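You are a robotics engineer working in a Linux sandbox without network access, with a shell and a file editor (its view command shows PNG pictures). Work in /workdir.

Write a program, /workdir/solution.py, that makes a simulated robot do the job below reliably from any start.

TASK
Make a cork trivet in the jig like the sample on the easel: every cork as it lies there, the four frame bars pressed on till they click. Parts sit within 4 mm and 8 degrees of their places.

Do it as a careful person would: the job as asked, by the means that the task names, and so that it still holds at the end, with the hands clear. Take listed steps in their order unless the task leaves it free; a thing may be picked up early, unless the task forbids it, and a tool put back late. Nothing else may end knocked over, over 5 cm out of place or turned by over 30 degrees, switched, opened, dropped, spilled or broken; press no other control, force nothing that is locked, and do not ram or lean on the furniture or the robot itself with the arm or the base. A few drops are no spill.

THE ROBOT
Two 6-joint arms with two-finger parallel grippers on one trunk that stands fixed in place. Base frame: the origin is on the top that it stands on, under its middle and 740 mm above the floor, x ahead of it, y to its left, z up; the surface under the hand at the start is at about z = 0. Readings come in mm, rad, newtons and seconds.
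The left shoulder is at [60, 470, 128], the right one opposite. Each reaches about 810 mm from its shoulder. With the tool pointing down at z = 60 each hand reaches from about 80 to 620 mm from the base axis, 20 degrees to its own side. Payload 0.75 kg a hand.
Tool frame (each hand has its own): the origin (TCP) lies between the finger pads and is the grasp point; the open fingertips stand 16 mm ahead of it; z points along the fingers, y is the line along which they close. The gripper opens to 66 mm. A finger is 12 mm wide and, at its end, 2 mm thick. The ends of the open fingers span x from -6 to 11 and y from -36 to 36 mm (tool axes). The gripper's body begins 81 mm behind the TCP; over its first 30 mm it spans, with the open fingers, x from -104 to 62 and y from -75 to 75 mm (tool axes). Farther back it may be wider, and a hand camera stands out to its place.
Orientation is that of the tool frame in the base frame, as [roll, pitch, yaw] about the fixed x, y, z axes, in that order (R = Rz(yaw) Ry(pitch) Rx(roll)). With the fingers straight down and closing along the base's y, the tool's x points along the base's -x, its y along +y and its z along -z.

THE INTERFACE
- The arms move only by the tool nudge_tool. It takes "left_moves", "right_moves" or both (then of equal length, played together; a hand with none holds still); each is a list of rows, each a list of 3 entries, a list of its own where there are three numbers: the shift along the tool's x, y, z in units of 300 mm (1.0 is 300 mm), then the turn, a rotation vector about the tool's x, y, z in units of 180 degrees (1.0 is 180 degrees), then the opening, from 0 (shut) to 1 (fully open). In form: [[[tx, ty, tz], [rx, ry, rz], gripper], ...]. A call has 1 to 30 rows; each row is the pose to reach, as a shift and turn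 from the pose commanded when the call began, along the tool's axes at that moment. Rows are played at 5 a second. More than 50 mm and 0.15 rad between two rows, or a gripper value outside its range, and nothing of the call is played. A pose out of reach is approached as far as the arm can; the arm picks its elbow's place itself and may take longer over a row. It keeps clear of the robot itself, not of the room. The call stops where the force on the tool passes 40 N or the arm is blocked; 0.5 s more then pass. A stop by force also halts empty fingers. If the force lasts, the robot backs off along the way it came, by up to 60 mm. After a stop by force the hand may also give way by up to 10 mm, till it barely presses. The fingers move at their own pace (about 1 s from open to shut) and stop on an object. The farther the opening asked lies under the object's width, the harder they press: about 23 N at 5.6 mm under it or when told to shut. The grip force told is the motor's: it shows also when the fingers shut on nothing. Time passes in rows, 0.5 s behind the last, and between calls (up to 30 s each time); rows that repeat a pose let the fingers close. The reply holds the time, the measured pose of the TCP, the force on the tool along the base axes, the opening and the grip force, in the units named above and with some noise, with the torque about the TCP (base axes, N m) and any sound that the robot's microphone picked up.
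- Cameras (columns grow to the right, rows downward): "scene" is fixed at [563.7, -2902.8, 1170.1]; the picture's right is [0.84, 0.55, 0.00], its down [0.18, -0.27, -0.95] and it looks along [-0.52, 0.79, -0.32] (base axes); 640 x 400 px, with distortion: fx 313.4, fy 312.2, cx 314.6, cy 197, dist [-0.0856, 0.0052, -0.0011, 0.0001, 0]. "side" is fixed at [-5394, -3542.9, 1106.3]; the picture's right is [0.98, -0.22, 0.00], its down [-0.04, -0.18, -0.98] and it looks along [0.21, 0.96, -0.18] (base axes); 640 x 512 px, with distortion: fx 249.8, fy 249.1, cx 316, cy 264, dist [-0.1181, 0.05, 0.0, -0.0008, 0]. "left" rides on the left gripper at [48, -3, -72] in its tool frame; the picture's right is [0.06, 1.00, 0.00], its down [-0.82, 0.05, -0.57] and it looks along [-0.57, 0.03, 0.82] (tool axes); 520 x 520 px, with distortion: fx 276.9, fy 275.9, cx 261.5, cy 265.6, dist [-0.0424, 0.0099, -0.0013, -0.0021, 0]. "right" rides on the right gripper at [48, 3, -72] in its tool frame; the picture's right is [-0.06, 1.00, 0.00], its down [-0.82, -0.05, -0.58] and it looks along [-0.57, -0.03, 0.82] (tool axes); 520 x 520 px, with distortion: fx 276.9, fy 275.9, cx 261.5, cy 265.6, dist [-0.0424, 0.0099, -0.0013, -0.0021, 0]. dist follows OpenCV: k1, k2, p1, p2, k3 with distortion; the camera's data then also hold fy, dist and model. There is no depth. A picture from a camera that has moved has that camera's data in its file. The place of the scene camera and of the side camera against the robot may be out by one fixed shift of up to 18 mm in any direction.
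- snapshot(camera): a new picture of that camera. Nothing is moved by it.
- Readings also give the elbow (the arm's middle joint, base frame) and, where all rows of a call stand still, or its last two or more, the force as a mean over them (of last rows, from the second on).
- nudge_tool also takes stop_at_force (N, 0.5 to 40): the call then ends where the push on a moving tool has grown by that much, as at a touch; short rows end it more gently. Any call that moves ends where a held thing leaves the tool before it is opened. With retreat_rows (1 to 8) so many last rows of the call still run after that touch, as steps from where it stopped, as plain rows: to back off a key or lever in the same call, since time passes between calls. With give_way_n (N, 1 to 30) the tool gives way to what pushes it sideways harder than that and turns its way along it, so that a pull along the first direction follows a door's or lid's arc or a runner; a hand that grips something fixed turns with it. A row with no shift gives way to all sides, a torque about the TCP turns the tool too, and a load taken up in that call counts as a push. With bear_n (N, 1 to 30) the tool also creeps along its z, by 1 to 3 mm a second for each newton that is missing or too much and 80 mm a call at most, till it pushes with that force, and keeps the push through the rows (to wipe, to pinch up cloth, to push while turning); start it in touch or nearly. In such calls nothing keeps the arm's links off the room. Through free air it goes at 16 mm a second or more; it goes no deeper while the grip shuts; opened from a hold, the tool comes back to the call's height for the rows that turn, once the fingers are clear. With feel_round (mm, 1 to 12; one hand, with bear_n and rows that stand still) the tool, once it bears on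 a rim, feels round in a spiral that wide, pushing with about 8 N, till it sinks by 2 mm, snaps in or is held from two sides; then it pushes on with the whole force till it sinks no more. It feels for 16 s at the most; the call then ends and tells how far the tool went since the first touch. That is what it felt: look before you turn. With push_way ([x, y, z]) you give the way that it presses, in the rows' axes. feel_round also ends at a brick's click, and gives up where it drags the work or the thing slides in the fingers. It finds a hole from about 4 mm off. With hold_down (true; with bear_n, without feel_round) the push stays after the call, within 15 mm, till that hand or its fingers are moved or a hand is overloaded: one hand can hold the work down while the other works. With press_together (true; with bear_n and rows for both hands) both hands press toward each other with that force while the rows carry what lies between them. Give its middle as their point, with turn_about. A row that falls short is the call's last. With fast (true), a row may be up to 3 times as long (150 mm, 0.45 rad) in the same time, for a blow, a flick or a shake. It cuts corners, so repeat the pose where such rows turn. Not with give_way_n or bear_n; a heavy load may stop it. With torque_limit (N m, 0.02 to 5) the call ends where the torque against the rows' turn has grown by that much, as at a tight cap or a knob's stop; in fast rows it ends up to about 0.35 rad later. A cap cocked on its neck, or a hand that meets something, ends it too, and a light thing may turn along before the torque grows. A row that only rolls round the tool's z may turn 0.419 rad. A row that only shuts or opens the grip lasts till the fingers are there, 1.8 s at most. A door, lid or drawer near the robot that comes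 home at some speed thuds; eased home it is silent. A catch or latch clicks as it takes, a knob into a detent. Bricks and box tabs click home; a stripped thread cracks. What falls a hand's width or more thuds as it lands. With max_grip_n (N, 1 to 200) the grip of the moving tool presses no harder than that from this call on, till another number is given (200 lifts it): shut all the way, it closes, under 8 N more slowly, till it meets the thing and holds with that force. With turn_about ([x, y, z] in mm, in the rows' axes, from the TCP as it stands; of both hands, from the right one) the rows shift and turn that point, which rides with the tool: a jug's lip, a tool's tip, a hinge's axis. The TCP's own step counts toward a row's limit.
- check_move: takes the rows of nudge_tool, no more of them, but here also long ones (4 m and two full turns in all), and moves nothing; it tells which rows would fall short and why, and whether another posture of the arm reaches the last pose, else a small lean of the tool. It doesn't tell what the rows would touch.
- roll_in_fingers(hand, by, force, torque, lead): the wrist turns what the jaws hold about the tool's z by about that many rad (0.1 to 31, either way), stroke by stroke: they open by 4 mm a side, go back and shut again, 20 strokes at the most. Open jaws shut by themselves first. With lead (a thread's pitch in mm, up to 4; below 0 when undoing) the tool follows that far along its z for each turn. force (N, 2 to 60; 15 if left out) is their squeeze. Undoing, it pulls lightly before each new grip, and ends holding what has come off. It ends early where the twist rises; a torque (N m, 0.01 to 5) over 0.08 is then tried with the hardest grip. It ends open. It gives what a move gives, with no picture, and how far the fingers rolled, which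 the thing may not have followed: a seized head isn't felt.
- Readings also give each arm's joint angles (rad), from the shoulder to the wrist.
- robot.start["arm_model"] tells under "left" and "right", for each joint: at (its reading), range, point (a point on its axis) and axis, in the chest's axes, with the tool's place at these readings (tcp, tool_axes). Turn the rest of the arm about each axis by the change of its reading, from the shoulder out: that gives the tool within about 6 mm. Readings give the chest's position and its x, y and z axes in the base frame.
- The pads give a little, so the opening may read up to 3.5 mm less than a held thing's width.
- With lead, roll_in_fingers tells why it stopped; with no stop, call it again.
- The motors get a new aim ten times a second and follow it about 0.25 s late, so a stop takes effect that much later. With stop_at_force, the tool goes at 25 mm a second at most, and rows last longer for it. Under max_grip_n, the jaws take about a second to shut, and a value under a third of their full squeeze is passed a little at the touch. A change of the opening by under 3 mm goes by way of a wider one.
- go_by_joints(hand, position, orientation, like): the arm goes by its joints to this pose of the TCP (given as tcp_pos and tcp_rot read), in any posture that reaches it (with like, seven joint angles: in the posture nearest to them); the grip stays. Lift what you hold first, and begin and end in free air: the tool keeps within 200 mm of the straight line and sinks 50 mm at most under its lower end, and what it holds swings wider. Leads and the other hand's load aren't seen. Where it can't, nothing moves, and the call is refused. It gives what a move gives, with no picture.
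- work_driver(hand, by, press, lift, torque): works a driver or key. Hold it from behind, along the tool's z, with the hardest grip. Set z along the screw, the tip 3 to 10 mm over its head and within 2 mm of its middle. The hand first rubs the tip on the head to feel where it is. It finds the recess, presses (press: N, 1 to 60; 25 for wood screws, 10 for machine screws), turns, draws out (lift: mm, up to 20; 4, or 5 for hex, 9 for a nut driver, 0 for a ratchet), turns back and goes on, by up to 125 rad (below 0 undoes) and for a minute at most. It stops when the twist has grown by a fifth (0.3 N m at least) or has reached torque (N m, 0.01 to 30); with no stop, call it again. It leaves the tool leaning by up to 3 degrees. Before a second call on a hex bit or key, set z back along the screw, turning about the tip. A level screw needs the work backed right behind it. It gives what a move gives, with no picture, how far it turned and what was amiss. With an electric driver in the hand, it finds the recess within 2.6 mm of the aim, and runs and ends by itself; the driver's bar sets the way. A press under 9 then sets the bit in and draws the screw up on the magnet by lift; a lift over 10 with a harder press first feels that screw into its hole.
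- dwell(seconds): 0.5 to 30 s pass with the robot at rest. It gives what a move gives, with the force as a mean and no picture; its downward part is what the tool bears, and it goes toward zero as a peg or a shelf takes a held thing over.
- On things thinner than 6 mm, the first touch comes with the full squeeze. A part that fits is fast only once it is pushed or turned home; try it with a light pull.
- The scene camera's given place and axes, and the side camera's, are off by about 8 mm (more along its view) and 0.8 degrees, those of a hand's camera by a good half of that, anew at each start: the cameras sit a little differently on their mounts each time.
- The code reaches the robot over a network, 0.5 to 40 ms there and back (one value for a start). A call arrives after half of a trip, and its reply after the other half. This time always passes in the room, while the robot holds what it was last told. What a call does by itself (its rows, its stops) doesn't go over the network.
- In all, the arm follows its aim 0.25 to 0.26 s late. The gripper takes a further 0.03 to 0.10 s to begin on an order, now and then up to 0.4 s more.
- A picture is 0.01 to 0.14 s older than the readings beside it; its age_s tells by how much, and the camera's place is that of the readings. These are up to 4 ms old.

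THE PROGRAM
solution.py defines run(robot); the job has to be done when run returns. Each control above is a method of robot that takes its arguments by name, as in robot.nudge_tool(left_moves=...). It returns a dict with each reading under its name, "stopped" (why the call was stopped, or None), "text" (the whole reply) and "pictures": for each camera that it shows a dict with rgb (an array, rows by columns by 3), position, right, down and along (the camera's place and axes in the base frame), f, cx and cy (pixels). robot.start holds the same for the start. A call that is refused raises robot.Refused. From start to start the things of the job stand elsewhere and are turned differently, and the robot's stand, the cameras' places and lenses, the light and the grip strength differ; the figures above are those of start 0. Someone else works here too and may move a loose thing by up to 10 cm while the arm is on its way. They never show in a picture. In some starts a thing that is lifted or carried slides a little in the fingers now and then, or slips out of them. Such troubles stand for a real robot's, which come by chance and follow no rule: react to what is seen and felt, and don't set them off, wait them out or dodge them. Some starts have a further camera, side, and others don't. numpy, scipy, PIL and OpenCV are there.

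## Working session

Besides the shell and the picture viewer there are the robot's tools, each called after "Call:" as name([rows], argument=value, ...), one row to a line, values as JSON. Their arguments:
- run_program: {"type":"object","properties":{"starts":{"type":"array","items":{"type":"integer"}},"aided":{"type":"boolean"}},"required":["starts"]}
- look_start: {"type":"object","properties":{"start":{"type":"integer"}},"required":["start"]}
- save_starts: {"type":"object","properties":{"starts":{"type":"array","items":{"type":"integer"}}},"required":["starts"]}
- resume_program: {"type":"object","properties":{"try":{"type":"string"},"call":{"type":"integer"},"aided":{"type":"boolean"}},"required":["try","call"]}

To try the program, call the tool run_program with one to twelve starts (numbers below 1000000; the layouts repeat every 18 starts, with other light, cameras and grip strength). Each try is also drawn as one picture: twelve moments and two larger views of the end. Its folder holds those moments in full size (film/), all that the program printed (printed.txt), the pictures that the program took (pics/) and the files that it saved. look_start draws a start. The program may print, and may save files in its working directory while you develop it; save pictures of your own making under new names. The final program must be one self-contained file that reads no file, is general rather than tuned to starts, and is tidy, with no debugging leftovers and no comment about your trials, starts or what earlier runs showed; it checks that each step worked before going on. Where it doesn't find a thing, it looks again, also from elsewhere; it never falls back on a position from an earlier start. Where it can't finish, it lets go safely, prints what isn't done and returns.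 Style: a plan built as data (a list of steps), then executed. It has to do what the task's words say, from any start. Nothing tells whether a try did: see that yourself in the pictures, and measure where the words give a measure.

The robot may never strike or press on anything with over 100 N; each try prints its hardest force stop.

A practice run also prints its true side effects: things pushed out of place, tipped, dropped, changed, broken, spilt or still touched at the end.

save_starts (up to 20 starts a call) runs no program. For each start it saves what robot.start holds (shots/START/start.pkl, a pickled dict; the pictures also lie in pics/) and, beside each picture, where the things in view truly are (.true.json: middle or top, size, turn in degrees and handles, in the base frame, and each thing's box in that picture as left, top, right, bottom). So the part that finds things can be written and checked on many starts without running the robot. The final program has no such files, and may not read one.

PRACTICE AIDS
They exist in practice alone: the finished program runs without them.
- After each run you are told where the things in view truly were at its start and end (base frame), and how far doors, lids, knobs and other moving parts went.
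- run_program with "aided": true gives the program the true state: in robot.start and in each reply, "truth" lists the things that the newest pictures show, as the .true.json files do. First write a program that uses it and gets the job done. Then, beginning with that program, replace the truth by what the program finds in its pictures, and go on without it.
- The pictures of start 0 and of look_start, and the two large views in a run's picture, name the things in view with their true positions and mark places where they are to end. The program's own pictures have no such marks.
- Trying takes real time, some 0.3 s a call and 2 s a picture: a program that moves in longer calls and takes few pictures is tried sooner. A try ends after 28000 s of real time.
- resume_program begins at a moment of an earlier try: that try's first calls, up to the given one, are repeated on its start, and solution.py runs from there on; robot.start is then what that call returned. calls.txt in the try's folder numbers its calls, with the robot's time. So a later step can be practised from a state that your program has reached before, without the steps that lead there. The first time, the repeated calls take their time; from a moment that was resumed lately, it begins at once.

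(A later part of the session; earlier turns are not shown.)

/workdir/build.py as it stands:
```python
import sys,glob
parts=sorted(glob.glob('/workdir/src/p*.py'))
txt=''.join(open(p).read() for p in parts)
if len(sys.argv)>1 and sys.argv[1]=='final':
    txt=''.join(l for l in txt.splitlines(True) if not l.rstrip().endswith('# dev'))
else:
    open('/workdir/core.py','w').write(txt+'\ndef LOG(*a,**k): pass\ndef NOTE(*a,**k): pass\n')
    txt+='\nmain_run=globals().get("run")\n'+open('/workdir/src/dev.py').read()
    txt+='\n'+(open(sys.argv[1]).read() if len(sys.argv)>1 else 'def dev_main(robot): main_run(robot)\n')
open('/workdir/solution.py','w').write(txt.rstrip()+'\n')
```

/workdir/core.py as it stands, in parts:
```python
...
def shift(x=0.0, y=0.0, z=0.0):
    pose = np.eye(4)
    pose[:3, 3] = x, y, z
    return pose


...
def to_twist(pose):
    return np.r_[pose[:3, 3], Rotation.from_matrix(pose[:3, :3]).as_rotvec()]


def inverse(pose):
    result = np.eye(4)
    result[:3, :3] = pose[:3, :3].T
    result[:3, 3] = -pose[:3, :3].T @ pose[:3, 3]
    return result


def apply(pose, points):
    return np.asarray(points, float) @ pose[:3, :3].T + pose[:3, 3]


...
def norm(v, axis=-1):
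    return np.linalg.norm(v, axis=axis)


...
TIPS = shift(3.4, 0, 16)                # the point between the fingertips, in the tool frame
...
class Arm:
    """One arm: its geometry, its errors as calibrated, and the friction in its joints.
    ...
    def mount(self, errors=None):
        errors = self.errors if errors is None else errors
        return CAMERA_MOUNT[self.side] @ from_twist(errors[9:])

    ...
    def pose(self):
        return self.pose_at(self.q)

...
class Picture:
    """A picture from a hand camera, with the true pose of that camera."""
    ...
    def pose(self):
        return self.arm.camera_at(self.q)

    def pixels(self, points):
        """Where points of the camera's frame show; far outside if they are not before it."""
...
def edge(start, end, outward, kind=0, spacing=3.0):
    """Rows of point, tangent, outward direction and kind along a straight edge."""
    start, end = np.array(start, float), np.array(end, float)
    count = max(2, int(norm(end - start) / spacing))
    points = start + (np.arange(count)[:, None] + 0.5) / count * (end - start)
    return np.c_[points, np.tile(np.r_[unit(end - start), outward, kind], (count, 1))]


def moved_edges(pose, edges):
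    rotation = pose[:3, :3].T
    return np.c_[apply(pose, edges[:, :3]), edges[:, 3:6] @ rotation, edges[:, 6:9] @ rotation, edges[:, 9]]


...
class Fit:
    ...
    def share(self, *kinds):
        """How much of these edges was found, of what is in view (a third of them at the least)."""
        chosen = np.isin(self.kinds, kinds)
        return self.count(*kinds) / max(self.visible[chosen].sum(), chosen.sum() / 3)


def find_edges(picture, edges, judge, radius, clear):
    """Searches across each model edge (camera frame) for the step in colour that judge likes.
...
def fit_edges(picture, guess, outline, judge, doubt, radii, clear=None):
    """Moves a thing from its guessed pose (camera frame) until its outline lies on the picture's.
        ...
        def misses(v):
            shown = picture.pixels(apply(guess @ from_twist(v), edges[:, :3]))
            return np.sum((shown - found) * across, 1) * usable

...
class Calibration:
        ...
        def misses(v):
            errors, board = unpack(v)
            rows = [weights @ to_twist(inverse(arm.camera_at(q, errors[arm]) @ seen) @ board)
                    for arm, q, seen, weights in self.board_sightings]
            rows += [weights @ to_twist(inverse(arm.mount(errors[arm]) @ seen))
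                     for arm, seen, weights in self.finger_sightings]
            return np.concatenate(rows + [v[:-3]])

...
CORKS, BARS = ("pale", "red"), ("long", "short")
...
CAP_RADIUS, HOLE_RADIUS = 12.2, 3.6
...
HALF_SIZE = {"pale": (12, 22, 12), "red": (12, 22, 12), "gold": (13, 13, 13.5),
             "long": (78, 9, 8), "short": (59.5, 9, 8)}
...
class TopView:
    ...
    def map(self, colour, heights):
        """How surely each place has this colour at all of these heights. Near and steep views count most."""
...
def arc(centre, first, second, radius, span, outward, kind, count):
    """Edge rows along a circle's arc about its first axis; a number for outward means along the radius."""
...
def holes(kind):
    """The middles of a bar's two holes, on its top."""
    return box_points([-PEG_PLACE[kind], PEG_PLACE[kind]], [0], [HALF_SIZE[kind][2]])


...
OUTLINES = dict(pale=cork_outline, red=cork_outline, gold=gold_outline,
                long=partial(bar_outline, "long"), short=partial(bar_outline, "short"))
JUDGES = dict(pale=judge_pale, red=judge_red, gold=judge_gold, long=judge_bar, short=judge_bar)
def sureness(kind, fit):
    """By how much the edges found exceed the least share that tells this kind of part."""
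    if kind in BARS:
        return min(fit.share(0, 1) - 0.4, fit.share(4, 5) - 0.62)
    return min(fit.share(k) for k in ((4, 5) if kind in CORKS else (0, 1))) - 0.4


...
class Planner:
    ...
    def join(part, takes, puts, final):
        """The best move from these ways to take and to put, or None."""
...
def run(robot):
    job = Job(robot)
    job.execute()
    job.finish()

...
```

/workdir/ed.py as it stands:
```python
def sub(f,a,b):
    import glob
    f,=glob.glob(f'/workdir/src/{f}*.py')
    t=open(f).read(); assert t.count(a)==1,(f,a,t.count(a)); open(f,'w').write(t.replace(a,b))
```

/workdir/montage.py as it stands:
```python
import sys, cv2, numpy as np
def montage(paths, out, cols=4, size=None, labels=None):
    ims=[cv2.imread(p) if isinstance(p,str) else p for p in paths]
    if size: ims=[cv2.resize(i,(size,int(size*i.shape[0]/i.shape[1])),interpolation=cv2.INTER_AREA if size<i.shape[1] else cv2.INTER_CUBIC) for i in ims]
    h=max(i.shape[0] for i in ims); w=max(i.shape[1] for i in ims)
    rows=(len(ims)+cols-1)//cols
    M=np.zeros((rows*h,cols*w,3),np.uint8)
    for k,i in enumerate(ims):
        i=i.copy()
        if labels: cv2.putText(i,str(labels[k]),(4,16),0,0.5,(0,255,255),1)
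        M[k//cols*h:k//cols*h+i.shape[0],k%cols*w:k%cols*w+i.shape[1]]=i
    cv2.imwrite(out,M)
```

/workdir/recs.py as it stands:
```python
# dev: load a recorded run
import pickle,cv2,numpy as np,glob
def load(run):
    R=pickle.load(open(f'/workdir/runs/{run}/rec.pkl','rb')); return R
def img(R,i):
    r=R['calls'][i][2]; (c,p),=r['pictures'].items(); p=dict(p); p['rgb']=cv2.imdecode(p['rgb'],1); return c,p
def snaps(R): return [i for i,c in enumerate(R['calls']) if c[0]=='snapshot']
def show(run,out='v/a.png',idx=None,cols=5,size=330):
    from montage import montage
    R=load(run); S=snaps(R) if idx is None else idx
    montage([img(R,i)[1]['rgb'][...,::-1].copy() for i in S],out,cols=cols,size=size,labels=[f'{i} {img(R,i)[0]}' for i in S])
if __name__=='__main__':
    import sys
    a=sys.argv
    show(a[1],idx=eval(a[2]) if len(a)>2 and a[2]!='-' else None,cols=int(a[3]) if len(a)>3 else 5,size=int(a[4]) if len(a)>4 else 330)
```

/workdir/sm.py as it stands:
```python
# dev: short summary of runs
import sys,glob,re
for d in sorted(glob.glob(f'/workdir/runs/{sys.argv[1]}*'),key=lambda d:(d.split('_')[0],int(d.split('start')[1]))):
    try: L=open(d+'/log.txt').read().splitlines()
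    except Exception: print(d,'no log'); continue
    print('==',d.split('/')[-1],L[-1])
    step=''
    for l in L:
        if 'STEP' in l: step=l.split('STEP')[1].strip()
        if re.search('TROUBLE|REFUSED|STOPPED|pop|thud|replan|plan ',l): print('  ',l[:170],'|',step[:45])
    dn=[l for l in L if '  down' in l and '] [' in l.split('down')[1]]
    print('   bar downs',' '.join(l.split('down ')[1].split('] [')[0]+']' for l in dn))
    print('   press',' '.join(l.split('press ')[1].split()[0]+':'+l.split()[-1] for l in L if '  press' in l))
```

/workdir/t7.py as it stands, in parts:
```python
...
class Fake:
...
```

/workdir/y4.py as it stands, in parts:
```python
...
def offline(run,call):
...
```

```bash
cd /workdir; python sm.py 039 2>&1 | tail -12 | cut -c1-200; echo; awk '/STEP standing the gold/{f=1} /STEP checking the corks/{f=0} f' runs/039_start1066/log.txt | grep -E "STEP|down|TROUB|gripped|gold|audit|settle" | grep -v "nan nan nan nan\] \[ *-*0\.[0-9]* *-*0\.[0-9]* *-*0\." | cut -c1-130 | head -70; grep -h "bar at" runs/039*/log.txt | cut -c1-120; awk '/STEP setting the right/{f=1} /STEP setting the far/{f=0} f' runs/039_start601/log.txt | grep -E "STEP|move|TROUB|noted|stray|audit|measure short|replan" | cut -c1-170 | head -70
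```

```text
   press 8:1 8:2 8:3 8:4
== 039_start653 [502 768s] real 995.92 cpu 39.95
   [43 72s] plan rrrrppppppppgssllllss [320.55  51.95] [540.  44.] | finding the jig, the sample and the parts Non
   [45 87s]   replan False inf | laying the middle cork of the far left quarte
   bar downs 
   press 8:1 8:2 8:3 8:4
== 039_start1066 [609 922s] real 1269.94 cpu 44.35
   [43 69s] plan rrrrppppppppgssllllss [319.83  58.42] [510. 104.] | finding the jig, the sample and the parts Non
   [327 443s] TROUBLE the cork does not go down into its place | standing the gold-capped cork gold
   [363 491s] TROUBLE the cork does not go down into its place | standing the gold-capped cork gold
   bar downs 
   press 8:1 8:2 8:3 8:4

[314 429s] STEP standing the gold-capped cork gold
[316 431s]   measure gold 1 [ 1.  1. nan nan nan nan] [-0.04  1.08  0.67 -0.   -0.   -0.  ]
[317 433s]     settle 0 [-0.33  0.31 -2.24]
[319 434s]     settle 0 [-0.47  0.39  0.61]
[320 436s]   gripped 23.30 [-0.53  0.09 -0.1 ]
[323 439s]   measure gold 1 [ 1.  1. nan nan nan nan] [-2.85  0.07  3.61 -0.   -0.   -0.  ]
[324 440s]     settle 0 [-1.01  0.41  1.5 ]
[326 441s]     settle 0 [-0.48  0.4   0.24]
[327 443s]   down [-0.19 -0.07 10.59] 3 31.24
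[327 443s] TROUBLE the cork does not go down into its place
[330 447s]   measure gold 1 [0.79 1.    nan  nan  nan  nan] [ 0.11  0.07 -0.24 -0.   -0.    0.  ]
[331 449s]     settle 0 [-0.21 -1.46 -2.31]
[343 466s]   measure gold 1 [0.   0.29  nan  nan  nan  nan] [ 1.86  1.85  0.4  -0.    0.   -0.  ]
[343 466s]   audit 12 0
[343 466s] STEP standing the gold-capped cork gold
[346 473s]     settle 0 [-0.89  0.84  1.36]
[348 475s]     settle 0 [ 1.04 -0.04 -2.53]
[349 476s]     settle 1 [-0.42 -1.57 -1.21]
[350 477s]     settle 2 [-0.48 -1.44  0.53]
[351 478s]   gripped 23.60 [ 0.07 -0.48  0.45]
[354 483s]   measure gold 1 [1.   0.95  nan  nan  nan  nan] [-3.46  0.02  3.34 -0.   -0.   -0.  ]
[355 484s]     settle 0 [ 1.66  1.17 -1.02]
[356 485s]     settle 1 [ 1.36 -0.56  4.42]
[357 486s]     settle 2 [-0.69  0.38  0.81]
[359 487s]     settle 0 [-0.1   1.49 -1.84]
[360 488s]     settle 1 [-0.43  1.47 -1.39]
[361 489s]     settle 2 [ 0.32 -0.75  1.07]
[362 490s]     settle 3 [-0.63  0.09 -0.53]
[363 491s]   down [ 0.71 -1.29 11.78] 3 32.37
[363 491s] TROUBLE the cork does not go down into its place
[366 498s]   measure gold 1 [0.79 1.    nan  nan  nan  nan] [ 0.5  -0.01 -1.08 -0.    0.    0.  ]
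[367 500s]     settle 0 [-1.01 -0.15 -1.26]
[379 517s]   measure gold 1 [0.   0.29  nan  nan  nan  nan] [ 2.05  1.89  0.41 -0.    0.   -0.  ]
[379 517s]   audit 12 0
[379 517s] STEP standing the gold-capped cork gold
[382 525s]     settle 0 [1.64 0.18 0.26]
[383 526s]     settle 1 [ 0.39  0.61 -1.23]
[385 527s]     settle 0 [-0.7  -0.   -0.29]
[386 529s]   gripped 23.50 [-0.8  -0.32 -0.7 ]
[389 534s]   measure gold 1 [ 1.  1. nan nan nan nan] [-2.81  0.02  4.18 -0.   -0.   -0.  ]
[390 536s]     settle 0 [-0.82 -0.71 -0.57]
[392 536s]     settle 0 [-0.59  0.38 -1.77]
[393 537s]     settle 1 [-0.6   0.74  1.98]
[394 538s]     settle 2 [ 0.5  -1.54  1.68]
[395 539s]     settle 3 [ 0.63 -1.4   1.32]
[396 540s]     settle 4 [-0.63 -0.4   1.16]
[397 542s]   down [-1.7  -2.08  5.54] 3 24.86
[402 546s]   measure gold 1 [1.   0.71  nan  nan  nan  nan] [-0.83 -0.6   1.6  -0.   -0.   -0.  ]
[402 546s]   sits standing the gold-capped cork [-0.83 -0.6   1.6  -0.   -0.   -0.  ]
[450 635s]   bar at 1.30 [ 0.1  -0.25 11.04 -0.   -0.   -0.  ] 11.09 0
[476 678s]   bar at 1.30 [ 0.46 -0.2   8.16  0.   -0.03  0.  ] 9.19 0
[501 720s]   bar at 1.30 [ 1.73  1.33 16.61  0.01 -0.01 -0.  ] 17.32 0
[504 731s]   bar at 2.00 [ 2.79  2.41 16.8   0.01 -0.    0.  ] 17.07 0
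[515 750s]   bar at 1.30 [ 3.24  3.23 16.59  0.01 -0.01  0.01] 16.99 -1.50
[518 762s]   bar at 2.00 [ 1.41  2.12 16.84  0.01 -0.01  0.  ] 17.53 -1.50
[529 781s]   bar at 1.30 [-0.51 -0.38  9.11  0.   -0.   -0.  ] 9.12 -3
[552 818s]   bar at 1.30 [-2.27  0.52 11.41 -0.01  0.01  0.  ] 12.17 0
[555 829s]   bar at 2.00 [-2.26  0.68 11.   -0.    0.01  0.  ] 11.76 0
[565 847s]   bar at 1.30 [-1.4  -0.1  10.82 -0.    0.01  0.  ] 11.27 -1.50
[381 572s]   bar at 1.30 [-0.61 -0.92 10.57 -0.   -0.01 -0.  ] 10.80 0
[663 1315s]   bar at 1.30 [-0.12  0.23  9.9   0.   -0.01 -0.  ] 10.33 0
[692 1366s]   bar at 1.30 [ 0.54 -0.74  9.3  -0.   -0.    0.  ] 9.44 0
[721 1411s]   bar at 1.30 [-0.09 -0.25  9.66  0.   -0.   -0.  ] 9.67 0
[339 481s]   bar at 1.30 [ 0.86 -1.98 12.55 -0.01 -0.01 -0.01] 12.90 0
[342 493s]   bar at 2.00 [-3.18 -0.31 15.34 -0.01 -0.18 -0.01] 21.87 0
[352 512s]   bar at 1.30 [-1.12 -0.06  9.05  0.01 -0.03 -0.01] 9.95 -1.50
[376 552s]   bar at 1.30 [ 0.65 -0.17  5.75 -0.   -0.   -0.  ] 5.76 0
[403 598s]   bar at 1.30 [ 0.17 -0.1   7.7  -0.   -0.    0.  ] 7.90 0
[428 640s]   bar at 1.30 [-0.52  0.22  7.54 -0.   -0.   -0.  ] 7.78 0
[367 532s]   bar at 1.30 [ 0.27 -1.06  8.51  0.   -0.    0.  ] 8.60 0
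[394 578s]   bar at 1.30 [ 0.25 -0.49  7.08  0.   -0.   -0.01] 7.11 0
[419 618s]   bar at 1.30 [ 0.21 -0.52  7.65 -0.01 -0.01  0.  ] 7.95 0
[448 664s]   bar at 1.30 [ 0.09 -0.62  9.71 -0.01 -0.01  0.  ] 10.13 0
[349 488s]   bar at 1.30 [-0.65 -1.02  9.3  -0.   -0.    0.  ] 9.32 0
[374 528s]   bar at 1.30 [-0.21  0.2   7.62  0.    0.   -0.  ] 7.68 0
[399 572s]   bar at 1.30 [ 0.05  1.03  8.46  0.   -0.    0.  ] 8.62 0
[425 615s]   bar at 1.30 [-0.02 -0.6   7.11 -0.   -0.    0.  ] 7.16 0
[363 526s]   bar at 1.30 [ 0.08 -1.67 10.25 -0.01 -0.05 -0.  ] 12.21 0
[366 538s]   bar at 2.00 [-0.02 -0.81  8.68 -0.   -0.   -0.01] 8.79 0
[392 578s]   bar at 1.30 [-2.32 -0.63 20.12 -0.02 -0.14 -0.01] 25.08 0
[395 590s]   bar at 2.00 [-1.22  1.11 13.85 -0.01 -0.16  0.01] 19.41 0
[406 610s]   bar at 1.30 [-1.35  1.37  8.4   0.   -0.   -0.  ] 8.41 -1.50
[433 653s]   bar at 1.30 [ 0.23  0.41 10.74 -0.    0.01  0.  ] 11.11 0
[457 692s]   bar at 1.30 [-3.09 -0.84 14.27 -0.01 -0.01 -0.  ] 15.00 0
[460 704s]   bar at 2.00 [-0.44  0.52  7.04  0.   -0.01  0.  ] 7.37 0
[386 577s] STEP setting the right bar on its pegs short
[388 581s]   noted l(503,-49)55
[390 587s]   noted s(487,-43)95
[390 587s]   move right 1.79 True [487.   -42.85   8.  ] 0.95
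[394 600s]   measure short 5 [1.   1.   1.   1.   0.17 0.12] [-0.78  0.32 -1.05 -0.   -0.   -0.  ]
[394 600s]   measure short 5 [1.   1.   1.   1.   0.17 0.12] [ 0.04 -1.05 -1.06 -0.   -0.   -0.  ]
[394 600s]   noted s(487,-41)55 g(335,-113)48
[394 600s]   move right 1.11 False [487.   -40.85   8.  ] 0.55
[397 611s]   measure short 5 [1.   1.   1.    nan 0.17 0.58] [ 0.46 -0.9  -1.21 -0.   -0.   -0.  ]
[397 611s]   measure short 5 [1.   1.   1.    nan 0.17 0.54] [ 0.43  1.65 -1.2  -0.   -0.   -0.  ]
[397 611s]   noted s(487,-43)55
[399 617s]   noted s(487,-43)55
[401 623s]   noted s(487,-43)55
[403 628s]   noted s(487,-41)55 s(367,-179)71
[403 628s]   move right 0.43 True [ 367.   -178.85    8.  ] 0.71
[405 637s]   measure short 5 [0.93 0.   0.   0.   0.   0.  ] [-3.92 -1.96  0.06  0.    0.    0.04]
[405 637s]   noted s(483,-45)55
[407 640s]   noted s(429,-35)55
[409 646s]   noted s(403,-31)52
[411 652s]   noted 
[414 664s]   noted s(415,-33)55
[414 664s]   move right 0.88 True [429.   -34.85   8.  ] 0.55
[417 673s]   measure short 5 [0.59 0.57 0.    nan 0.04 0.  ] [-6.49 -3.41 -0.32 -0.   -0.   -0.11]
[417 673s]   noted s(487,-43)55 s(341,-113)55
[417 673s]   move right 0.46 True [ 341.   -112.85    8.  ] 0.55
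[419 677s]   measure short 5 [0.93 0.   0.    nan 0.25 0.21] [-6.38  3.28  0.32  0.    0.    0.14]
[419 677s]   noted s(289,-151)63
[419 677s]   move right 0.43 True [ 289.   -150.85    8.  ] 0.63
[421 683s]   measure short 5 [0.   0.96 0.   0.   0.25 0.25] [-4.45 -0.65 -0.13 -0.   -0.    0.04]
[421 683s]   noted g(263,9)64 s(399,-37)48
[421 683s]   move right 0.49 True [399.   -36.85   8.  ] 0.48
[423 689s]   measure short 5 [0.07 0.07 0.    nan 0.   0.  ] [ 0.25  6.9   0.03 -0.    0.   -0.08]
[423 689s]   noted l(429,-31)55 g(325,-109)50
[425 694s]   noted s(487,-43)55
[427 700s]   noted s(487,-43)55
[429 705s]   noted s(487,-43)55
[432 717s]   noted l(419,-29)55
[434 722s]   noted 
[436 728s]   noted s(451,-41)51
[438 733s]   noted 
[441 744s]   noted 
[456 767s]   noted l(431,394)88 s(488,-44)55 l(596,364)76
[459 778s]   noted 
[461 783s]   noted 
[463 789s]   noted 
[466 800s]   noted 
[474 819s]   audit 14 0
[477 832s]   noted 
[479 837s]   noted g(-48,500)51
[481 843s]   noted 
[483 849s]   noted 
[487 868s]   noted s(445,432)53
[489 874s]   noted 
[491 881s]   noted 
[493 886s]   noted s(445,432)48
[496 899s]   noted 
[498 904s]   noted 
[500 910s]   noted 
[502 915s]   noted 
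[504 922s]   noted 
[506 927s]   noted 
[509 935s]   noted 
[511 939s]   noted 
[513 945s]   noted s(423,374)69 s(519,414)48
[515 950s]   noted s(425,378)61 l(507,418)49
[517 955s]   noted s(423,376)72 l(503,412)50
[520 965s]   noted s(419,374)55
[522 971s]   noted l(596,364)85
[524 976s]   noted s(610,358)72
[526 981s]   noted l(596,364)92 s(428,384)55
```

```bash
cd /workdir; awk '/STEP setting the right/{f=1} /STEP setting the far/{f=0} f' runs/039_start601/log.txt | grep -E "STEP|move|TROUB|stray|audit|measure short|replan|gripped" | tail -22 | cut -c1-150; python - <<'E'
from recs import *
R=load('039_start601')
S=[i for i in snaps(R) if 386<i<400 or 632<i<650]
show('039_start601',idx=S[:10],cols=5,size=400)
print(S)
E
```

```text
[421 683s]   move right 0.49 True [399.   -36.85   8.  ] 0.48
[423 689s]   measure short 5 [0.07 0.07 0.    nan 0.   0.  ] [ 0.25  6.9   0.03 -0.    0.   -0.08]
[474 819s]   audit 14 0
[566 1105s]   move right 0.50 True [ 282.   -161.85    8.  ] 0.51
[569 1114s]   measure short 5 [0.   0.91 0.   0.   0.25 0.17] [ 1.51 -2.57 -0.26 -0.    0.   -0.07]
[569 1114s] TROUBLE no such part could be got at
[589 1166s]   audit 14 0
[589 1166s] STEP setting the right bar on its pegs short
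[623 1243s]   move right 1.23 False [488.   -43.85   8.  ] 0.81
[625 1252s]   measure short 5 [1.   1.   1.    nan 1.   0.42] [ 0.96  0.35 -1.3   0.   -0.   -0.  ]
[627 1253s]   measure short 5 [1.   1.   1.    nan 1.   0.42] [-0.26  0.2  -0.6  -0.   -0.   -0.  ]
[629 1257s]   gripped 16.80 [-1.31  0.49 -0.8 ]
[631 1259s]   measure short 1 [1.   0.95  nan 1.   1.   1.  ] [ 1.85 -0.15  0.44 -0.   -0.01  0.  ]
[634 1266s]   measure short 18 [1.   1.    nan 1.   0.62 1.  ] [ 1.18  0.04 -0.44  0.    0.    0.  ]
[640 1274s]   move left 0.19 True [228. -88.   8.] 1.00
[643 1284s]   measure short 1 [1.   1.   1.    nan 1.   0.88] [-0.03  0.45 -0.68  0.    0.   -0.  ]
[648 1289s]   measure short 1 [1.   1.   1.    nan 1.   0.92] [-0.23 -0.17  0.74 -0.    0.   -0.  ]
[650 1292s]   gripped 17.10 [-0.75  1.76 -0.96]
[652 1294s]   measure short 1 [ 1.  1. nan  1.  1.  1.] [ 1.5   0.11  0.36 -0.   -0.    0.  ]
[655 1298s]   measure short 1 [0.95 0.95  nan 1.   1.   1.  ] [-0.21 -0.01  0.01 -0.   -0.   -0.  ]
[658 1301s]   measure short 1 [0.8  1.    nan 1.   0.96 1.  ] [-0.77 -0.1   0.71 -0.    0.01  0.  ]
[663 1315s]   measure short 1 [0.85 1.    nan 1.   0.96 1.  ] [-0.35 -0.03  0.55  0.   -0.01 -0.  ]
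[388, 390, 394, 397, 399, 634, 643, 648]
```

View /workdir/v/a.png

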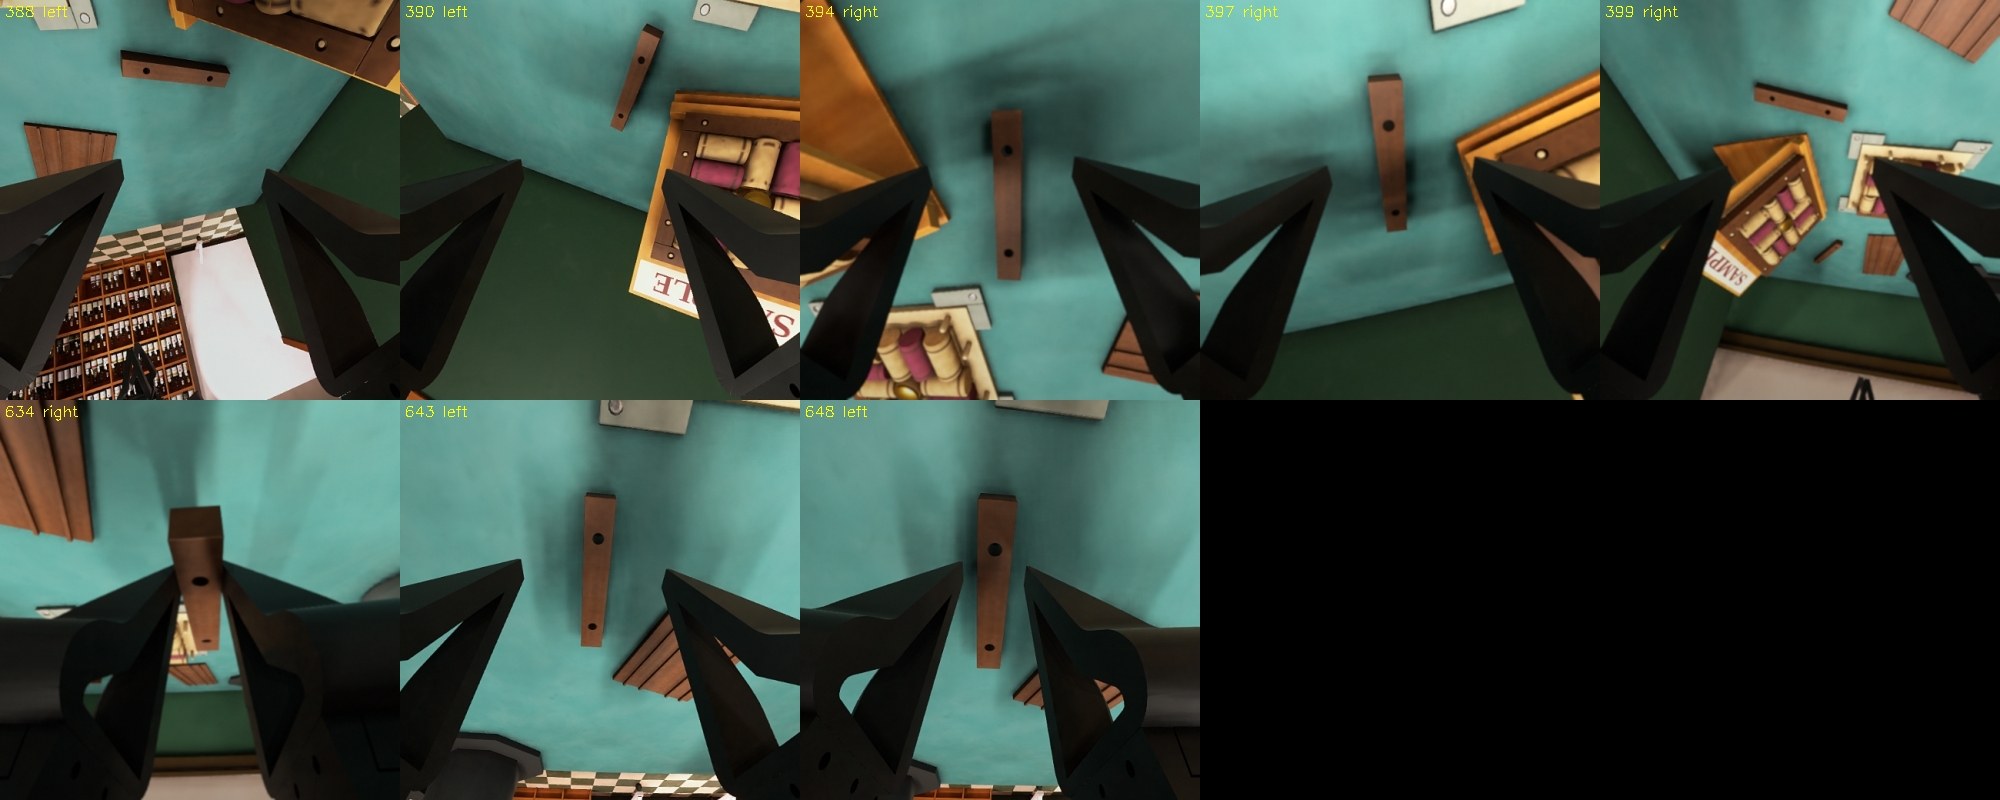

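```bash
cd /workdir; cat > g10.py <<'E'
import sys,numpy as np, core as C, offline
from core import *
from recs import *
from montage import montage
R=load('039_start601'); rb=offline.Fake(); rb.start=R['start']; arms={h:Arm(rb,h) for h in('left','right')}
def pic(i):
    c,p=img(R,i); rb.pic=p
    j=max(k for k in range(i) if isinstance(R['calls'][k][2],dict) and c+'_opening' in R['calls'][k][2])
    arms[c].reading=R['calls'][j][2]; return Picture(arms[c])
ims=[]
for i in (394,397,625):
    n=[n for n in R['notes'] if n['tag']=='hover' and n['call']==i][0]
    c=img(R,i)[0]; arms[c].errors=n['errors']; p=pic(i)
    fit=fit_edges(p,inverse(p.pose)@n['guess'],OUTLINES['short'],judge_bar,[3,3,1.5,1e-3,1e-3,.1],(7,4,2))
    e=OUTLINES['short'](inverse(fit.pose)[:3,3]); px=p.pixels(apply(fit.pose,e[:,:3]))
    m=px.mean(0).astype(int); x0,y0=m[0]-70,m[1]-130; S=4
    im=cv2.resize(np.clip(p.rgb[y0:y0+260,x0:x0+140],0,255).astype(np.uint8),None,fx=S,fy=S,interpolation=cv2.INTER_NEAREST)
    for q,ok in zip(px,fit.matched): cv2.circle(im,tuple(((q-[x0,y0]+.5)*S).astype(int).tolist()),1,(0,255,0) if ok else (255,0,0),-1)
    ims.append(im[...,::-1])
    h=p.pixels(apply(fit.pose,holes('short')))
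    for hh in h:
        u,v=hh.round().astype(int); print(i,p.rgb[v,u].round(),p.rgb[v,u+10].round(),p.rgb[v+12,u].round())
    print([round(fit.share(k),2) for k in range(6)],(p.pose@fit.pose)[:3,3],[t['centre'] for t in R['calls'][i][2]['truth'] if 'short' in t['name']])
cv2.imwrite('v/a.png',np.hstack(ims))
E
python g10.py
```

```text
394 [3. 7. 5.] [51. 31. 19.] [61. 38. 25.]
394 [4. 5. 4.] [86. 59. 46.] [87. 59. 46.]
[np.float64(1.0), np.float64(1.0), np.float64(1.0), np.float64(1.0), np.float64(0.17), np.float64(0.0)] [487.2  -41.83   6.92] [[319.0, 168.0, 17.0]]
397 [7. 5. 3.] [58. 35. 22.] [67. 42. 26.]
397 [30. 24. 16.] [119.  75.  49.] [119.  73.  49.]
[np.float64(1.0), np.float64(1.0), np.float64(1.0), np.float64(nan), np.float64(0.21), np.float64(0.54)] [486.19 -42.36   6.85] [[319.0, 168.0, 17.0], [486.0, -36.0, 8.0]]
625 [34. 17.  6.] [122.  75.  49.] [113.  70.  45.]
625 [11.  8.  5.] [61. 39. 25.] [79. 48. 30.]
[np.float64(1.0), np.float64(1.0), np.float64(1.0), np.float64(nan), np.float64(0.96), np.float64(0.46)] [486.29 -42.44   6.82] [[319.0, 168.0, 17.0], [486.0, -36.0, 8.0]]/workdir/core.py:430: RuntimeWarning: invalid value encountered in scalar divide
  return self.count(*kinds) / max(self.visible[chosen].sum(), chosen.sum() / 3)
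```

View /workdir/v/a.png

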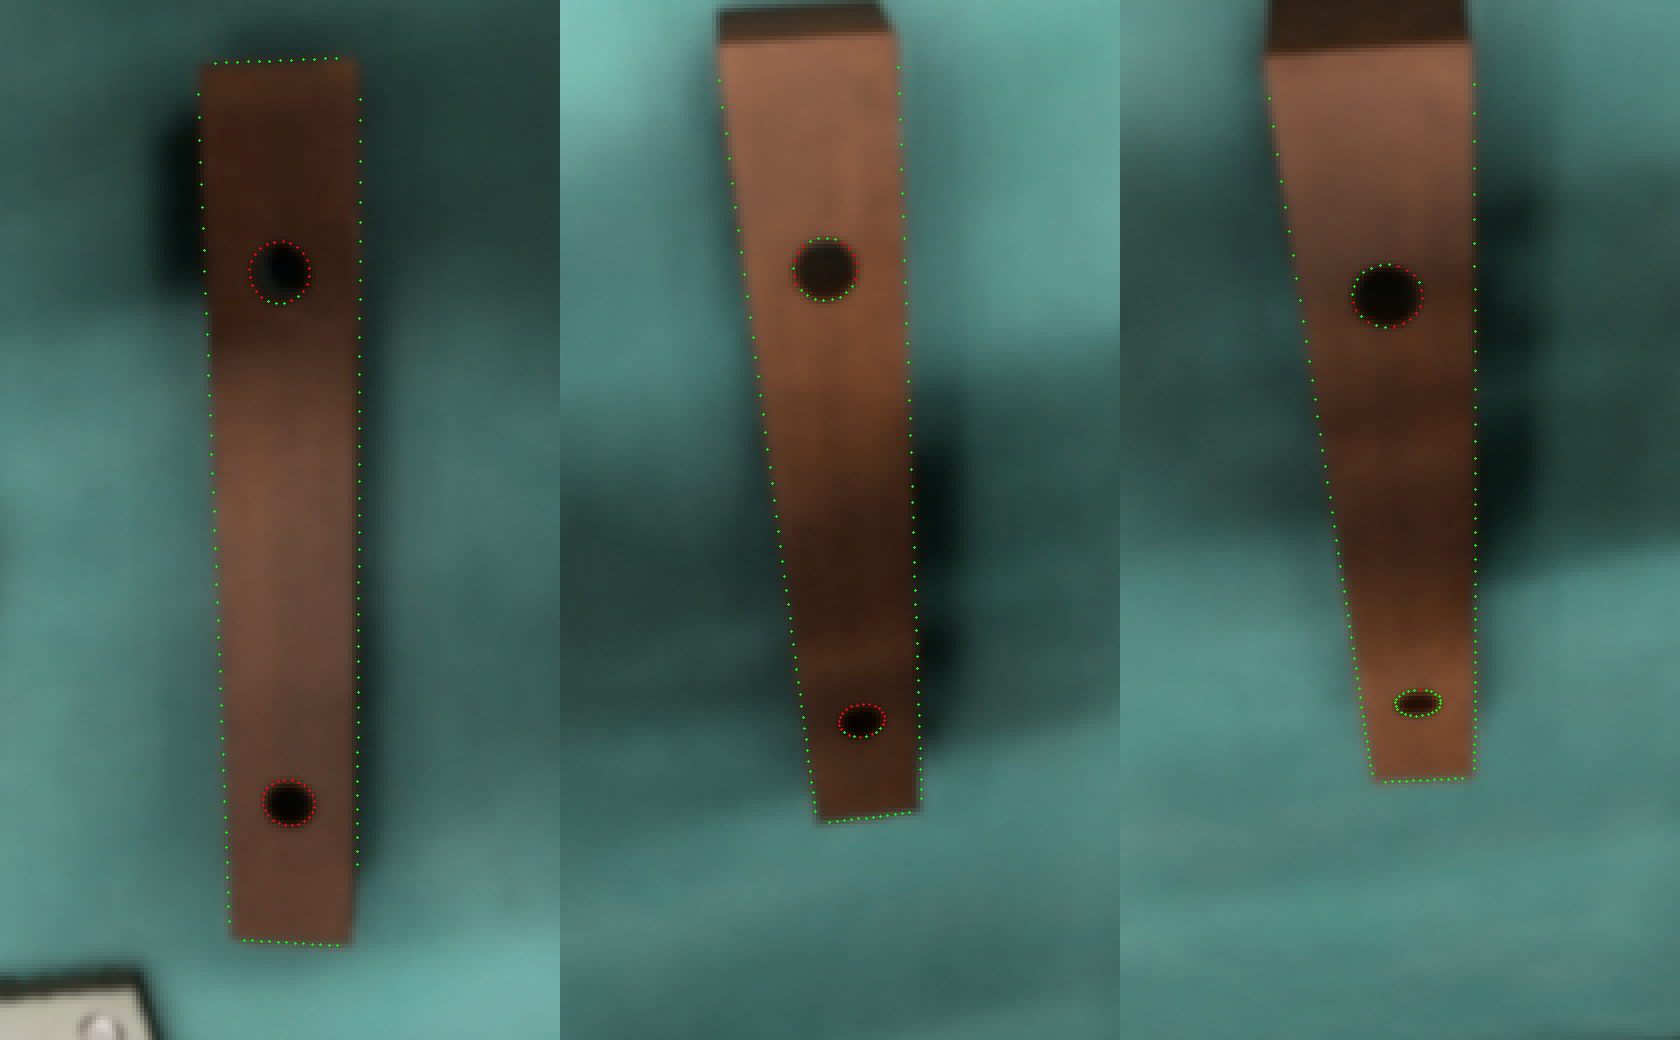

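```bash
cd /workdir; cat > g11.py <<'E'
import sys,glob,os,numpy as np, core as C, offline, warnings
warnings.simplefilter('ignore')
from core import *
from recs import *
from multiprocessing import Pool
def one(run):
    R=load(run); rb=offline.Fake(); rb.start=R['start']; arms={h:Arm(rb,h) for h in('left','right')}
    def pic(i):
        c,p=img(R,i); rb.pic=p
        j=max(k for k in range(i) if isinstance(R['calls'][k][2],dict) and c+'_opening' in R['calls'][k][2])
        arms[c].reading=R['calls'][j][2]; return Picture(arms[c])
    out={'left':[],'right':[]}
    for n in R['notes']:
        i=n['call']
        if n['tag'] not in('hover','near') or n['kind'] not in BARS or R['calls'][i][0]!='snapshot': continue
        c=img(R,i)[0]; arms[c].errors=n['errors']; p=pic(i); k=n['kind']
        fit=fit_edges(p,inverse(p.pose)@n['guess'],OUTLINES[k],judge_bar,[3,3,1.5,1e-3,1e-3,.1],(7,4,2))
        if fit.share(0,1)<0.85: continue
        e=OUTLINES[k](inverse(fit.pose)[:3,3])
        found,across,usable,vis=find_edges(p,moved_edges(fit.pose,e),judge_bar,3,1-p.fingers)
        m=np.sum((found-p.pixels(apply(fit.pose,e[:,:3])))*across,1); h=(e[:,9]>=4)&usable
        if h.sum()>20: out[c].append((np.median(m[h]),fit.share(4,5)))
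    return run[:3]+run[9:]+' '+' | '.join(f"{c[0]} n{len(v)} bias {np.mean([a for a,b in v]):.2f} max {max(a for a,b in v):.2f} share {np.mean([b for a,b in v]):.2f} min {min(b for a,b in v):.2f}" for c,v in out.items() if v)
if __name__=='__main__':
    runs=[os.path.basename(d) for d in sorted(glob.glob('runs/03[2389]_start*')) if os.path.exists(d+'/rec.pkl')]
    with Pool(4) as P: print('\n'.join(P.map(one,runs)))
E
time python g11.py; nproc
```

```text
032270 l n4 bias 0.14 max 0.23 share 0.97 min 0.96 | r n4 bias 0.28 max 0.37 share 0.94 min 0.90
032289 l n6 bias 0.22 max 0.31 share 0.92 min 0.81 | r n4 bias 0.19 max 0.43 share 1.00 min 1.00
032315 l n6 bias 0.12 max 0.23 share 0.94 min 0.81 | r n4 bias 0.37 max 0.53 share 0.92 min 0.75
032334 l n4 bias 0.32 max 0.47 share 0.84 min 0.67 | r n4 bias 0.19 max 0.30 share 0.98 min 0.92
032353 l n4 bias 0.13 max 0.24 share 0.93 min 0.79 | r n4 bias 0.38 max 0.47 share 0.94 min 0.88
032372 l n4 bias 0.24 max 0.55 share 0.93 min 0.75 | r n4 bias 0.07 max 0.11 share 0.98 min 0.94
033393 l n7 bias 0.38 max 0.46 share 0.84 min 0.75 | r n4 bias 0.27 max 0.35 share 0.92 min 0.92
033412 l n6 bias 0.10 max 0.17 share 0.96 min 0.85 | r n4 bias 0.21 max 0.35 share 0.94 min 0.88
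033431 l n4 bias 0.24 max 0.39 share 0.98 min 0.96 | r n5 bias 0.22 max 0.39 share 0.94 min 0.75
033445 l n6 bias 0.24 max 0.33 share 0.91 min 0.81 | r n4 bias 0.15 max 0.22 share 1.00 min 1.00
033464 l n4 bias 0.18 max 0.20 share 0.94 min 0.88 | r n4 bias 0.27 max 0.30 share 0.98 min 0.94
033470 l n5 bias 0.59 max 0.80 share 0.74 min 0.62 | r n2 bias 0.09 max 0.14 share 1.00 min 1.00
0381066 l n13 bias 0.48 max 1.01 share 0.85 min 0.40 | r n4 bias 0.10 max 0.11 share 1.00 min 1.00
038334 l n4 bias 0.20 max 0.25 share 0.84 min 0.71 | r n3 bias 0.22 max 0.37 share 0.93 min 0.81
038489 l n8 bias 0.25 max 0.38 share 0.90 min 0.54 | r n2 bias 0.35 max 0.36 share 0.82 min 0.79
038509 l n10 bias 0.32 max 1.06 share 0.82 min 0.42 | r n6 bias 0.20 max 0.43 share 0.95 min 0.85
038525 l n6 bias 0.28 max 0.49 share 0.82 min 0.38 | r n2 bias 0.68 max 0.69 share 0.65 min 0.65
038548 l n4 bias 0.03 max 0.06 share 0.99 min 0.96 | r n6 bias 0.17 max 0.33 share 0.86 min 0.44
0391066 l n6 bias 0.44 max 0.55 share 0.80 min 0.44 | r n4 bias 0.11 max 0.14 share 1.00 min 1.00
039601 l n8 bias 0.13 max 0.22 share 0.97 min 0.94 | r n6 bias 0.85 max 1.43 share 0.61 min 0.08
039614 l n6 bias 0.42 max 0.56 share 0.87 min 0.65 | r n2 bias 0.37 max 0.42 share 0.95 min 0.92
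039627 l n7 bias 0.35 max 0.43 share 0.89 min 0.83 | r n4 bias 0.21 max 0.27 share 0.99 min 0.96
039640 l n4 bias 0.12 max 0.19 share 0.98 min 0.94 | r n4 bias 0.14 max 0.27 share 1.00 min 1.00
039653 l n6 bias 0.11 max 0.22 share 0.94 min 0.90 | r n4 bias 0.20 max 0.25 share 0.96 min 0.94
2
real	0m4.825s
user	0m8.045s
sys	0m1.018s
```

```bash
cd /workdir; python - <<'E'
from ed import sub
sub('p7_','''    An end that faces the eye is left out, as its upper and lower edge are easily mixed up.
    """
    x, y, z = HALF_SIZE[kind]
    edges = []
    for k, s in enumerate((-1, 1)):
        side = -z if s * eye[1] > y else z
        edges += [edge((2 - x, s * y, side), (x - 2, s * y, side), (0, s, 0), k, 2.5),
                  arc(holes(kind)[k], np.eye(3)[0], np.eye(3)[1], HOLE_RADIUS, 3.0, -1, 4 + k, 24)]
''','''    An end that faces the eye is left out, as its upper and lower edge are easily mixed up.
    Blur makes a dark hole look a little smaller than it is.
    """
    x, y, z = HALF_SIZE[kind]
    edges = []
    for k, (s, hole) in enumerate(zip((-1, 1), holes(kind))):
        side = -z if s * eye[1] > y else z
        edges += [edge((2 - x, s * y, side), (x - 2, s * y, side), (0, s, 0), k, 2.5),
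                  arc(hole, np.eye(3)[0], np.eye(3)[1], HOLE_RADIUS - BLUR * norm(eye - hole), 3.0, -1, 4 + k, 24)]
''')
sub('p7_','''# ---------------------------------------------------------------------------- measuring parts

''','''# ---------------------------------------------------------------------------- measuring parts

BLUR = 0.002                            # about half a pixel, as an angle


''')
E
python build.py; cat > g12.py <<'E'
import sys,glob,os,numpy as np, core as C, offline, warnings,pickle
warnings.simplefilter('ignore')
from core import *
from recs import *
from multiprocessing import Pool
BL=(0,0.0012,0.002,0.0028)
def one(run):
    R=load(run); rb=offline.Fake(); rb.start=R['start']; arms={h:Arm(rb,h) for h in('left','right')}
    def pic(i):
        c,p=img(R,i); rb.pic=p
        j=max(k for k in range(i) if isinstance(R['calls'][k][2],dict) and c+'_opening' in R['calls'][k][2])
        arms[c].reading=R['calls'][j][2]; return Picture(arms[c])
    out=[]
    for n in R['notes']:
        i=n['call']
        if n['tag'] not in('hover','near','held') or n['kind'] not in BARS or R['calls'][i][0]!='snapshot': continue
        c=img(R,i)[0]; arms[c].errors=n['errors']; p=pic(i); k=n['kind']; row=[]
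        for b in BL:
            C.BLUR=b
            if n['tag']=='held':
                g=inverse(arms[c].mount())@TIPS@n['guess']; d=[3,.7,2,.02,.08,.02]
            else: g=inverse(p.pose)@n['guess']; d=[3,3,1.5,1e-3,1e-3,.1]
            fit=fit_edges(p,g,OUTLINES[k],judge_bar,d,(7,4,2))
            o='long' if k=='short' else 'short'
            w=max(sureness(o,fit_edges(p,g@shift(x),OUTLINES[o],judge_bar,d,(7,4,2))) for x in (-20,0,20)) if n['tag']=='hover' else -1
            row.append((fit.share(0,1),fit.share(4,5),w,*to_twist(inverse(g)@fit.pose)[:3]))
        out.append((run,i,n['tag'],np.array(row)))
    return out
if __name__=='__main__':
    runs=[os.path.basename(d) for d in sorted(glob.glob('runs/03[2389]_start*')) if os.path.exists(d+'/rec.pkl')]
    with Pool(2) as P: O=sum(P.map(one,runs),[])
    np.set_printoptions(precision=2,suppress=True,linewidth=200)
    for tag in ('hover','near','held'):
        A=np.array([o[3] for o in O if o[2]==tag]); good=A[:,:,0].min(1)>0.7
        print(tag,good.sum(),'mean share',A[good,:,1].mean(0),'fail',(A[good,:,1]<0.62).sum(0),'<0.75',(A[good,:,1]<0.75).sum(0),'| bad',(~good).sum(),'passing',((A[~good,:,1]>0.62)&(A[~good,:,0]>.4)).sum(0),'wrong kind max',A[:,:,2].max(0),'shift',np.median(A[good,2,3:]-A[good,0,3:],0),np.percentile(abs(A[good,2,3:]-A[good,0,3:]),95,axis=0))
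    for o in O:
        if o[0]=='039_start601' and o[2]=='hover': print(o[1],o[3][:,0],o[3][:,1])
E
time python g12.py
```

```text
hover 124 mean share [0.87 0.93 0.93 0.89] fail [11  7  5  5] <0.75 [17 11 10  8] | bad 9 passing [0 0 0 0] wrong kind max [0.33 0.33 0.27 0.25] shift [ 0.02 -0.    0.03] [0.41 0.03 0.4 ]
near 116 mean share [0.93 0.98 0.97 0.92] fail [0 0 0 0] <0.75 [5 1 2 5] | bad 1 passing [1 1 1 1] wrong kind max [-1. -1. -1. -1.] shift [0.   0.   0.05] [0.33 0.02 0.23]
held 496 mean share [0.89 0.91 0.89 0.86] fail [12 15 22 32] <0.75 [46 31 49 75] | bad 9 passing [2 3 2 2] wrong kind max [-1. -1. -1. -1.] shift [-0.06 -0.    0.09] [0.36 0.05 0.4 ]
344 [0. 0. 0. 0.] [0. 0. 0. 0.]
346 [0.89 0.88 0.88 0.88] [0.98 0.98 0.94 0.94]
363 [1. 1. 1. 1.] [1. 1. 1. 1.]
394 [1. 1. 1. 1.] [0.08 0.5  0.69 0.79]
397 [1. 1. 1. 1.] [0.35 0.58 0.69 0.81]
405 [0.45 0.45 0.45 0.45] [0.02 0.   0.   0.  ]
417 [0.5  0.51 0.51 0.51] [0.   0.02 0.02 0.02]
419 [0.08 0.07 0.05 0.05] [0.23 0.23 0.27 0.27]
421 [0.47 0.46 0.47 0.46] [0.23 0.25 0.21 0.21]
423 [0.05 0.05 0.05 0.05] [0. 0. 0. 0.]
569 [0.16 0.15 0.15 0.13] [0.1 0.1 0.1 0.1]
625 [1. 1. 1. 1.] [0.71 0.9  0.92 0.98]
643 [1. 1. 1. 1.] [0.96 1.   1.   1.  ]
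671 [1. 1. 1. 1.] [0.96 1.   0.96 0.88]
699 [1. 1. 1. 1.] [1.   1.   1.   0.79]
real	0m32.161s
user	1m1.529s
sys	0m0.906s
```

```bash
cd /workdir; python - <<'E'
from ed import sub
sub('p3','def fit_edges(picture, guess, outline, judge, doubt, radii, clear=None):','def fit_edges(picture, guess, outline, judge, doubt, radii, clear=None, slack=1.0):')
sub('p3','''    the guess may be, along and about the thing's axes.
''','''    the guess may be, along and about the thing's axes; slack is how many pixels a match may be off.
''')
sub('p3','(np.abs(misses(move)) < 1.0)','(np.abs(misses(move)) < slack)')
sub('p7_','fits.append(fit_edges(picture, guess, outline, JUDGES[kind], doubt, (7, 4, 2)))','fits.append(fit_edges(picture, guess, outline, JUDGES[kind], doubt, (7, 4, 2), slack=1.3 if kind in BARS else 1))')
sub('p7_','BLUR = 0.002                            # about half a pixel, as an angle','BLUR = 0.0014                           # a little under half a pixel, as an angle')
E
python build.py; sed -e 's/BL=(0,0.0012,0.002,0.0028)/BL=((0,1),(0.0014,1),(0.0014,1.3),(0.0014,1.5))/' -e 's/C.BLUR=b/C.BLUR=b[0]/' -e 's/d,(7,4,2))/d,(7,4,2),slack=b[1])/g' g12.py > g13.py; cat >> g13.py <<'E'
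    for o in O:
        if o[2]=='hover' and (o[3][2,2]>0 or (o[3][2,1]<0.62 and o[3][2,0]>0.7)): print(o[:3],o[3][:,0],o[3][:,1],o[3][:,2])
    A=np.array([o[3] for o in O if o[2]=='hover']); print('wrong kind sureness, top',np.sort(A[:,2,2])[::-1][:12],np.sort(A[:,0,2])[::-1][:12])
    print('held bad',[(o[0],o[1],o[3][[0,2],:2].round(2).tolist()) for o in O if o[2]=='held' and o[3][:,0].min()<=0.7])
E
python g13.py | grep -v "^[0-9]* \["; awk 'length>120' src/p*.py | grep -v "# dev"
```

```text
hover 124 mean share [0.87 0.93 0.95 0.96] fail [11  7  5  5] <0.75 [17 11  8  7] | bad 9 passing [0 0 0 0] wrong kind max [0.33 0.25 0.28 0.28] shift [0.01 0.   0.02] [0.37 0.03 0.32]
near 116 mean share [0.93 0.98 0.99 1.  ] fail [0 0 0 0] <0.75 [5 1 0 0] | bad 1 passing [1 1 1 1] wrong kind max [-1. -1. -1. -1.] shift [-0.01  0.    0.06] [0.25 0.01 0.19]
held 497 mean share [0.9  0.91 0.95 0.96] fail [12 17  6  5] <0.75 [46 35 14 10] | bad 8 passing [1 2 2 2] wrong kind max [-1. -1. -1. -1.] shift [-0.05 -0.    0.08] [0.25 0.04 0.29]
('032_start270', 346, 'hover') [0.79 0.79 0.79 0.79] [1. 1. 1. 1.] [0.33 0.25 0.28 0.28]
('032_start353', 349, 'hover') [1. 1. 1. 1.] [0.94 1.   1.   1.  ] [-0.14 -0.02  0.03  0.07]
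('032_start372', 376, 'hover') [1.   0.99 0.99 0.99] [0.98 1.   1.   1.  ] [-0.06 -0.04  0.01  0.07]
('033_start431', 316, 'hover') [1. 1. 1. 1.] [0.98 1.   1.   1.  ] [0.09 0.09 0.09 0.09]
('033_start431', 318, 'hover') [1. 1. 1. 1.] [1. 1. 1. 1.] [0.05 0.07 0.07 0.07]
('033_start431', 347, 'hover') [0.93 0.96 0.96 0.96] [0.02 0.06 0.08 0.1 ] [-0.12 -0.12 -0.12 -0.12]
('033_start470', 321, 'hover') [0.8  0.78 0.82 0.9 ] [1. 1. 1. 1.] [0.11 0.13 0.13 0.13]
('038_start1066', 1177, 'hover') [0.99 0.99 1.   1.  ] [0.4 0.6 0.6 0.6] [-0.1  -0.12 -0.12 -0.12]
('038_start334', 363, 'hover') [0.96 0.96 0.96 0.96] [0.17 0.17 0.17 0.17] [-0.12 -0.12 -0.12 -0.12]
('038_start525', 409, 'hover') [0.98 0.97 0.97 0.97] [0.4  0.1  0.12 0.12] [-0.14 -0.12 -0.12 -0.12]
('038_start548', 328, 'hover') [1.   0.98 0.98 0.98] [0.27 0.17 0.19 0.19] [-0.12 -0.12 -0.12 -0.12]
('039_start614', 320, 'hover') [1. 1. 1. 1.] [0.9 1.  1.  1. ] [0.07 0.07 0.07 0.07]
wrong kind sureness, top [ 0.28  0.13  0.09  0.07  0.07  0.03  0.01 -0.02 -0.04 -0.08 -0.1  -0.12] [ 0.33  0.11  0.09  0.07  0.05 -0.06 -0.1  -0.1  -0.1  -0.12 -0.12 -0.12]
held bad [('033_start393', 385, [[0.7, 0.56], [0.79, 0.52]]), ('033_start470', 413, [[0.68, 0.54], [0.73, 0.5]]), ('038_start1066', 1010, [[0.51, 0.46], [0.56, 0.44]]), ('038_start1066', 1013, [[0.52, 0.31], [0.56, 0.38]]), ('038_start489', 464, [[0.49, 0.62], [0.51, 0.65]]), ('038_start509', 364, [[0.1, 0.11], [0.16, 0.11]]), ('038_start509', 491, [[0.32, 0.04], [0.3, 0.04]]), ('038_start525', 359, [[0.64, 0.56], [0.81, 0.83]])]
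        fits.append(fit_edges(picture, guess, outline, JUDGES[kind], doubt, (7, 4, 2), slack=1.3 if kind in BARS else 1))
```

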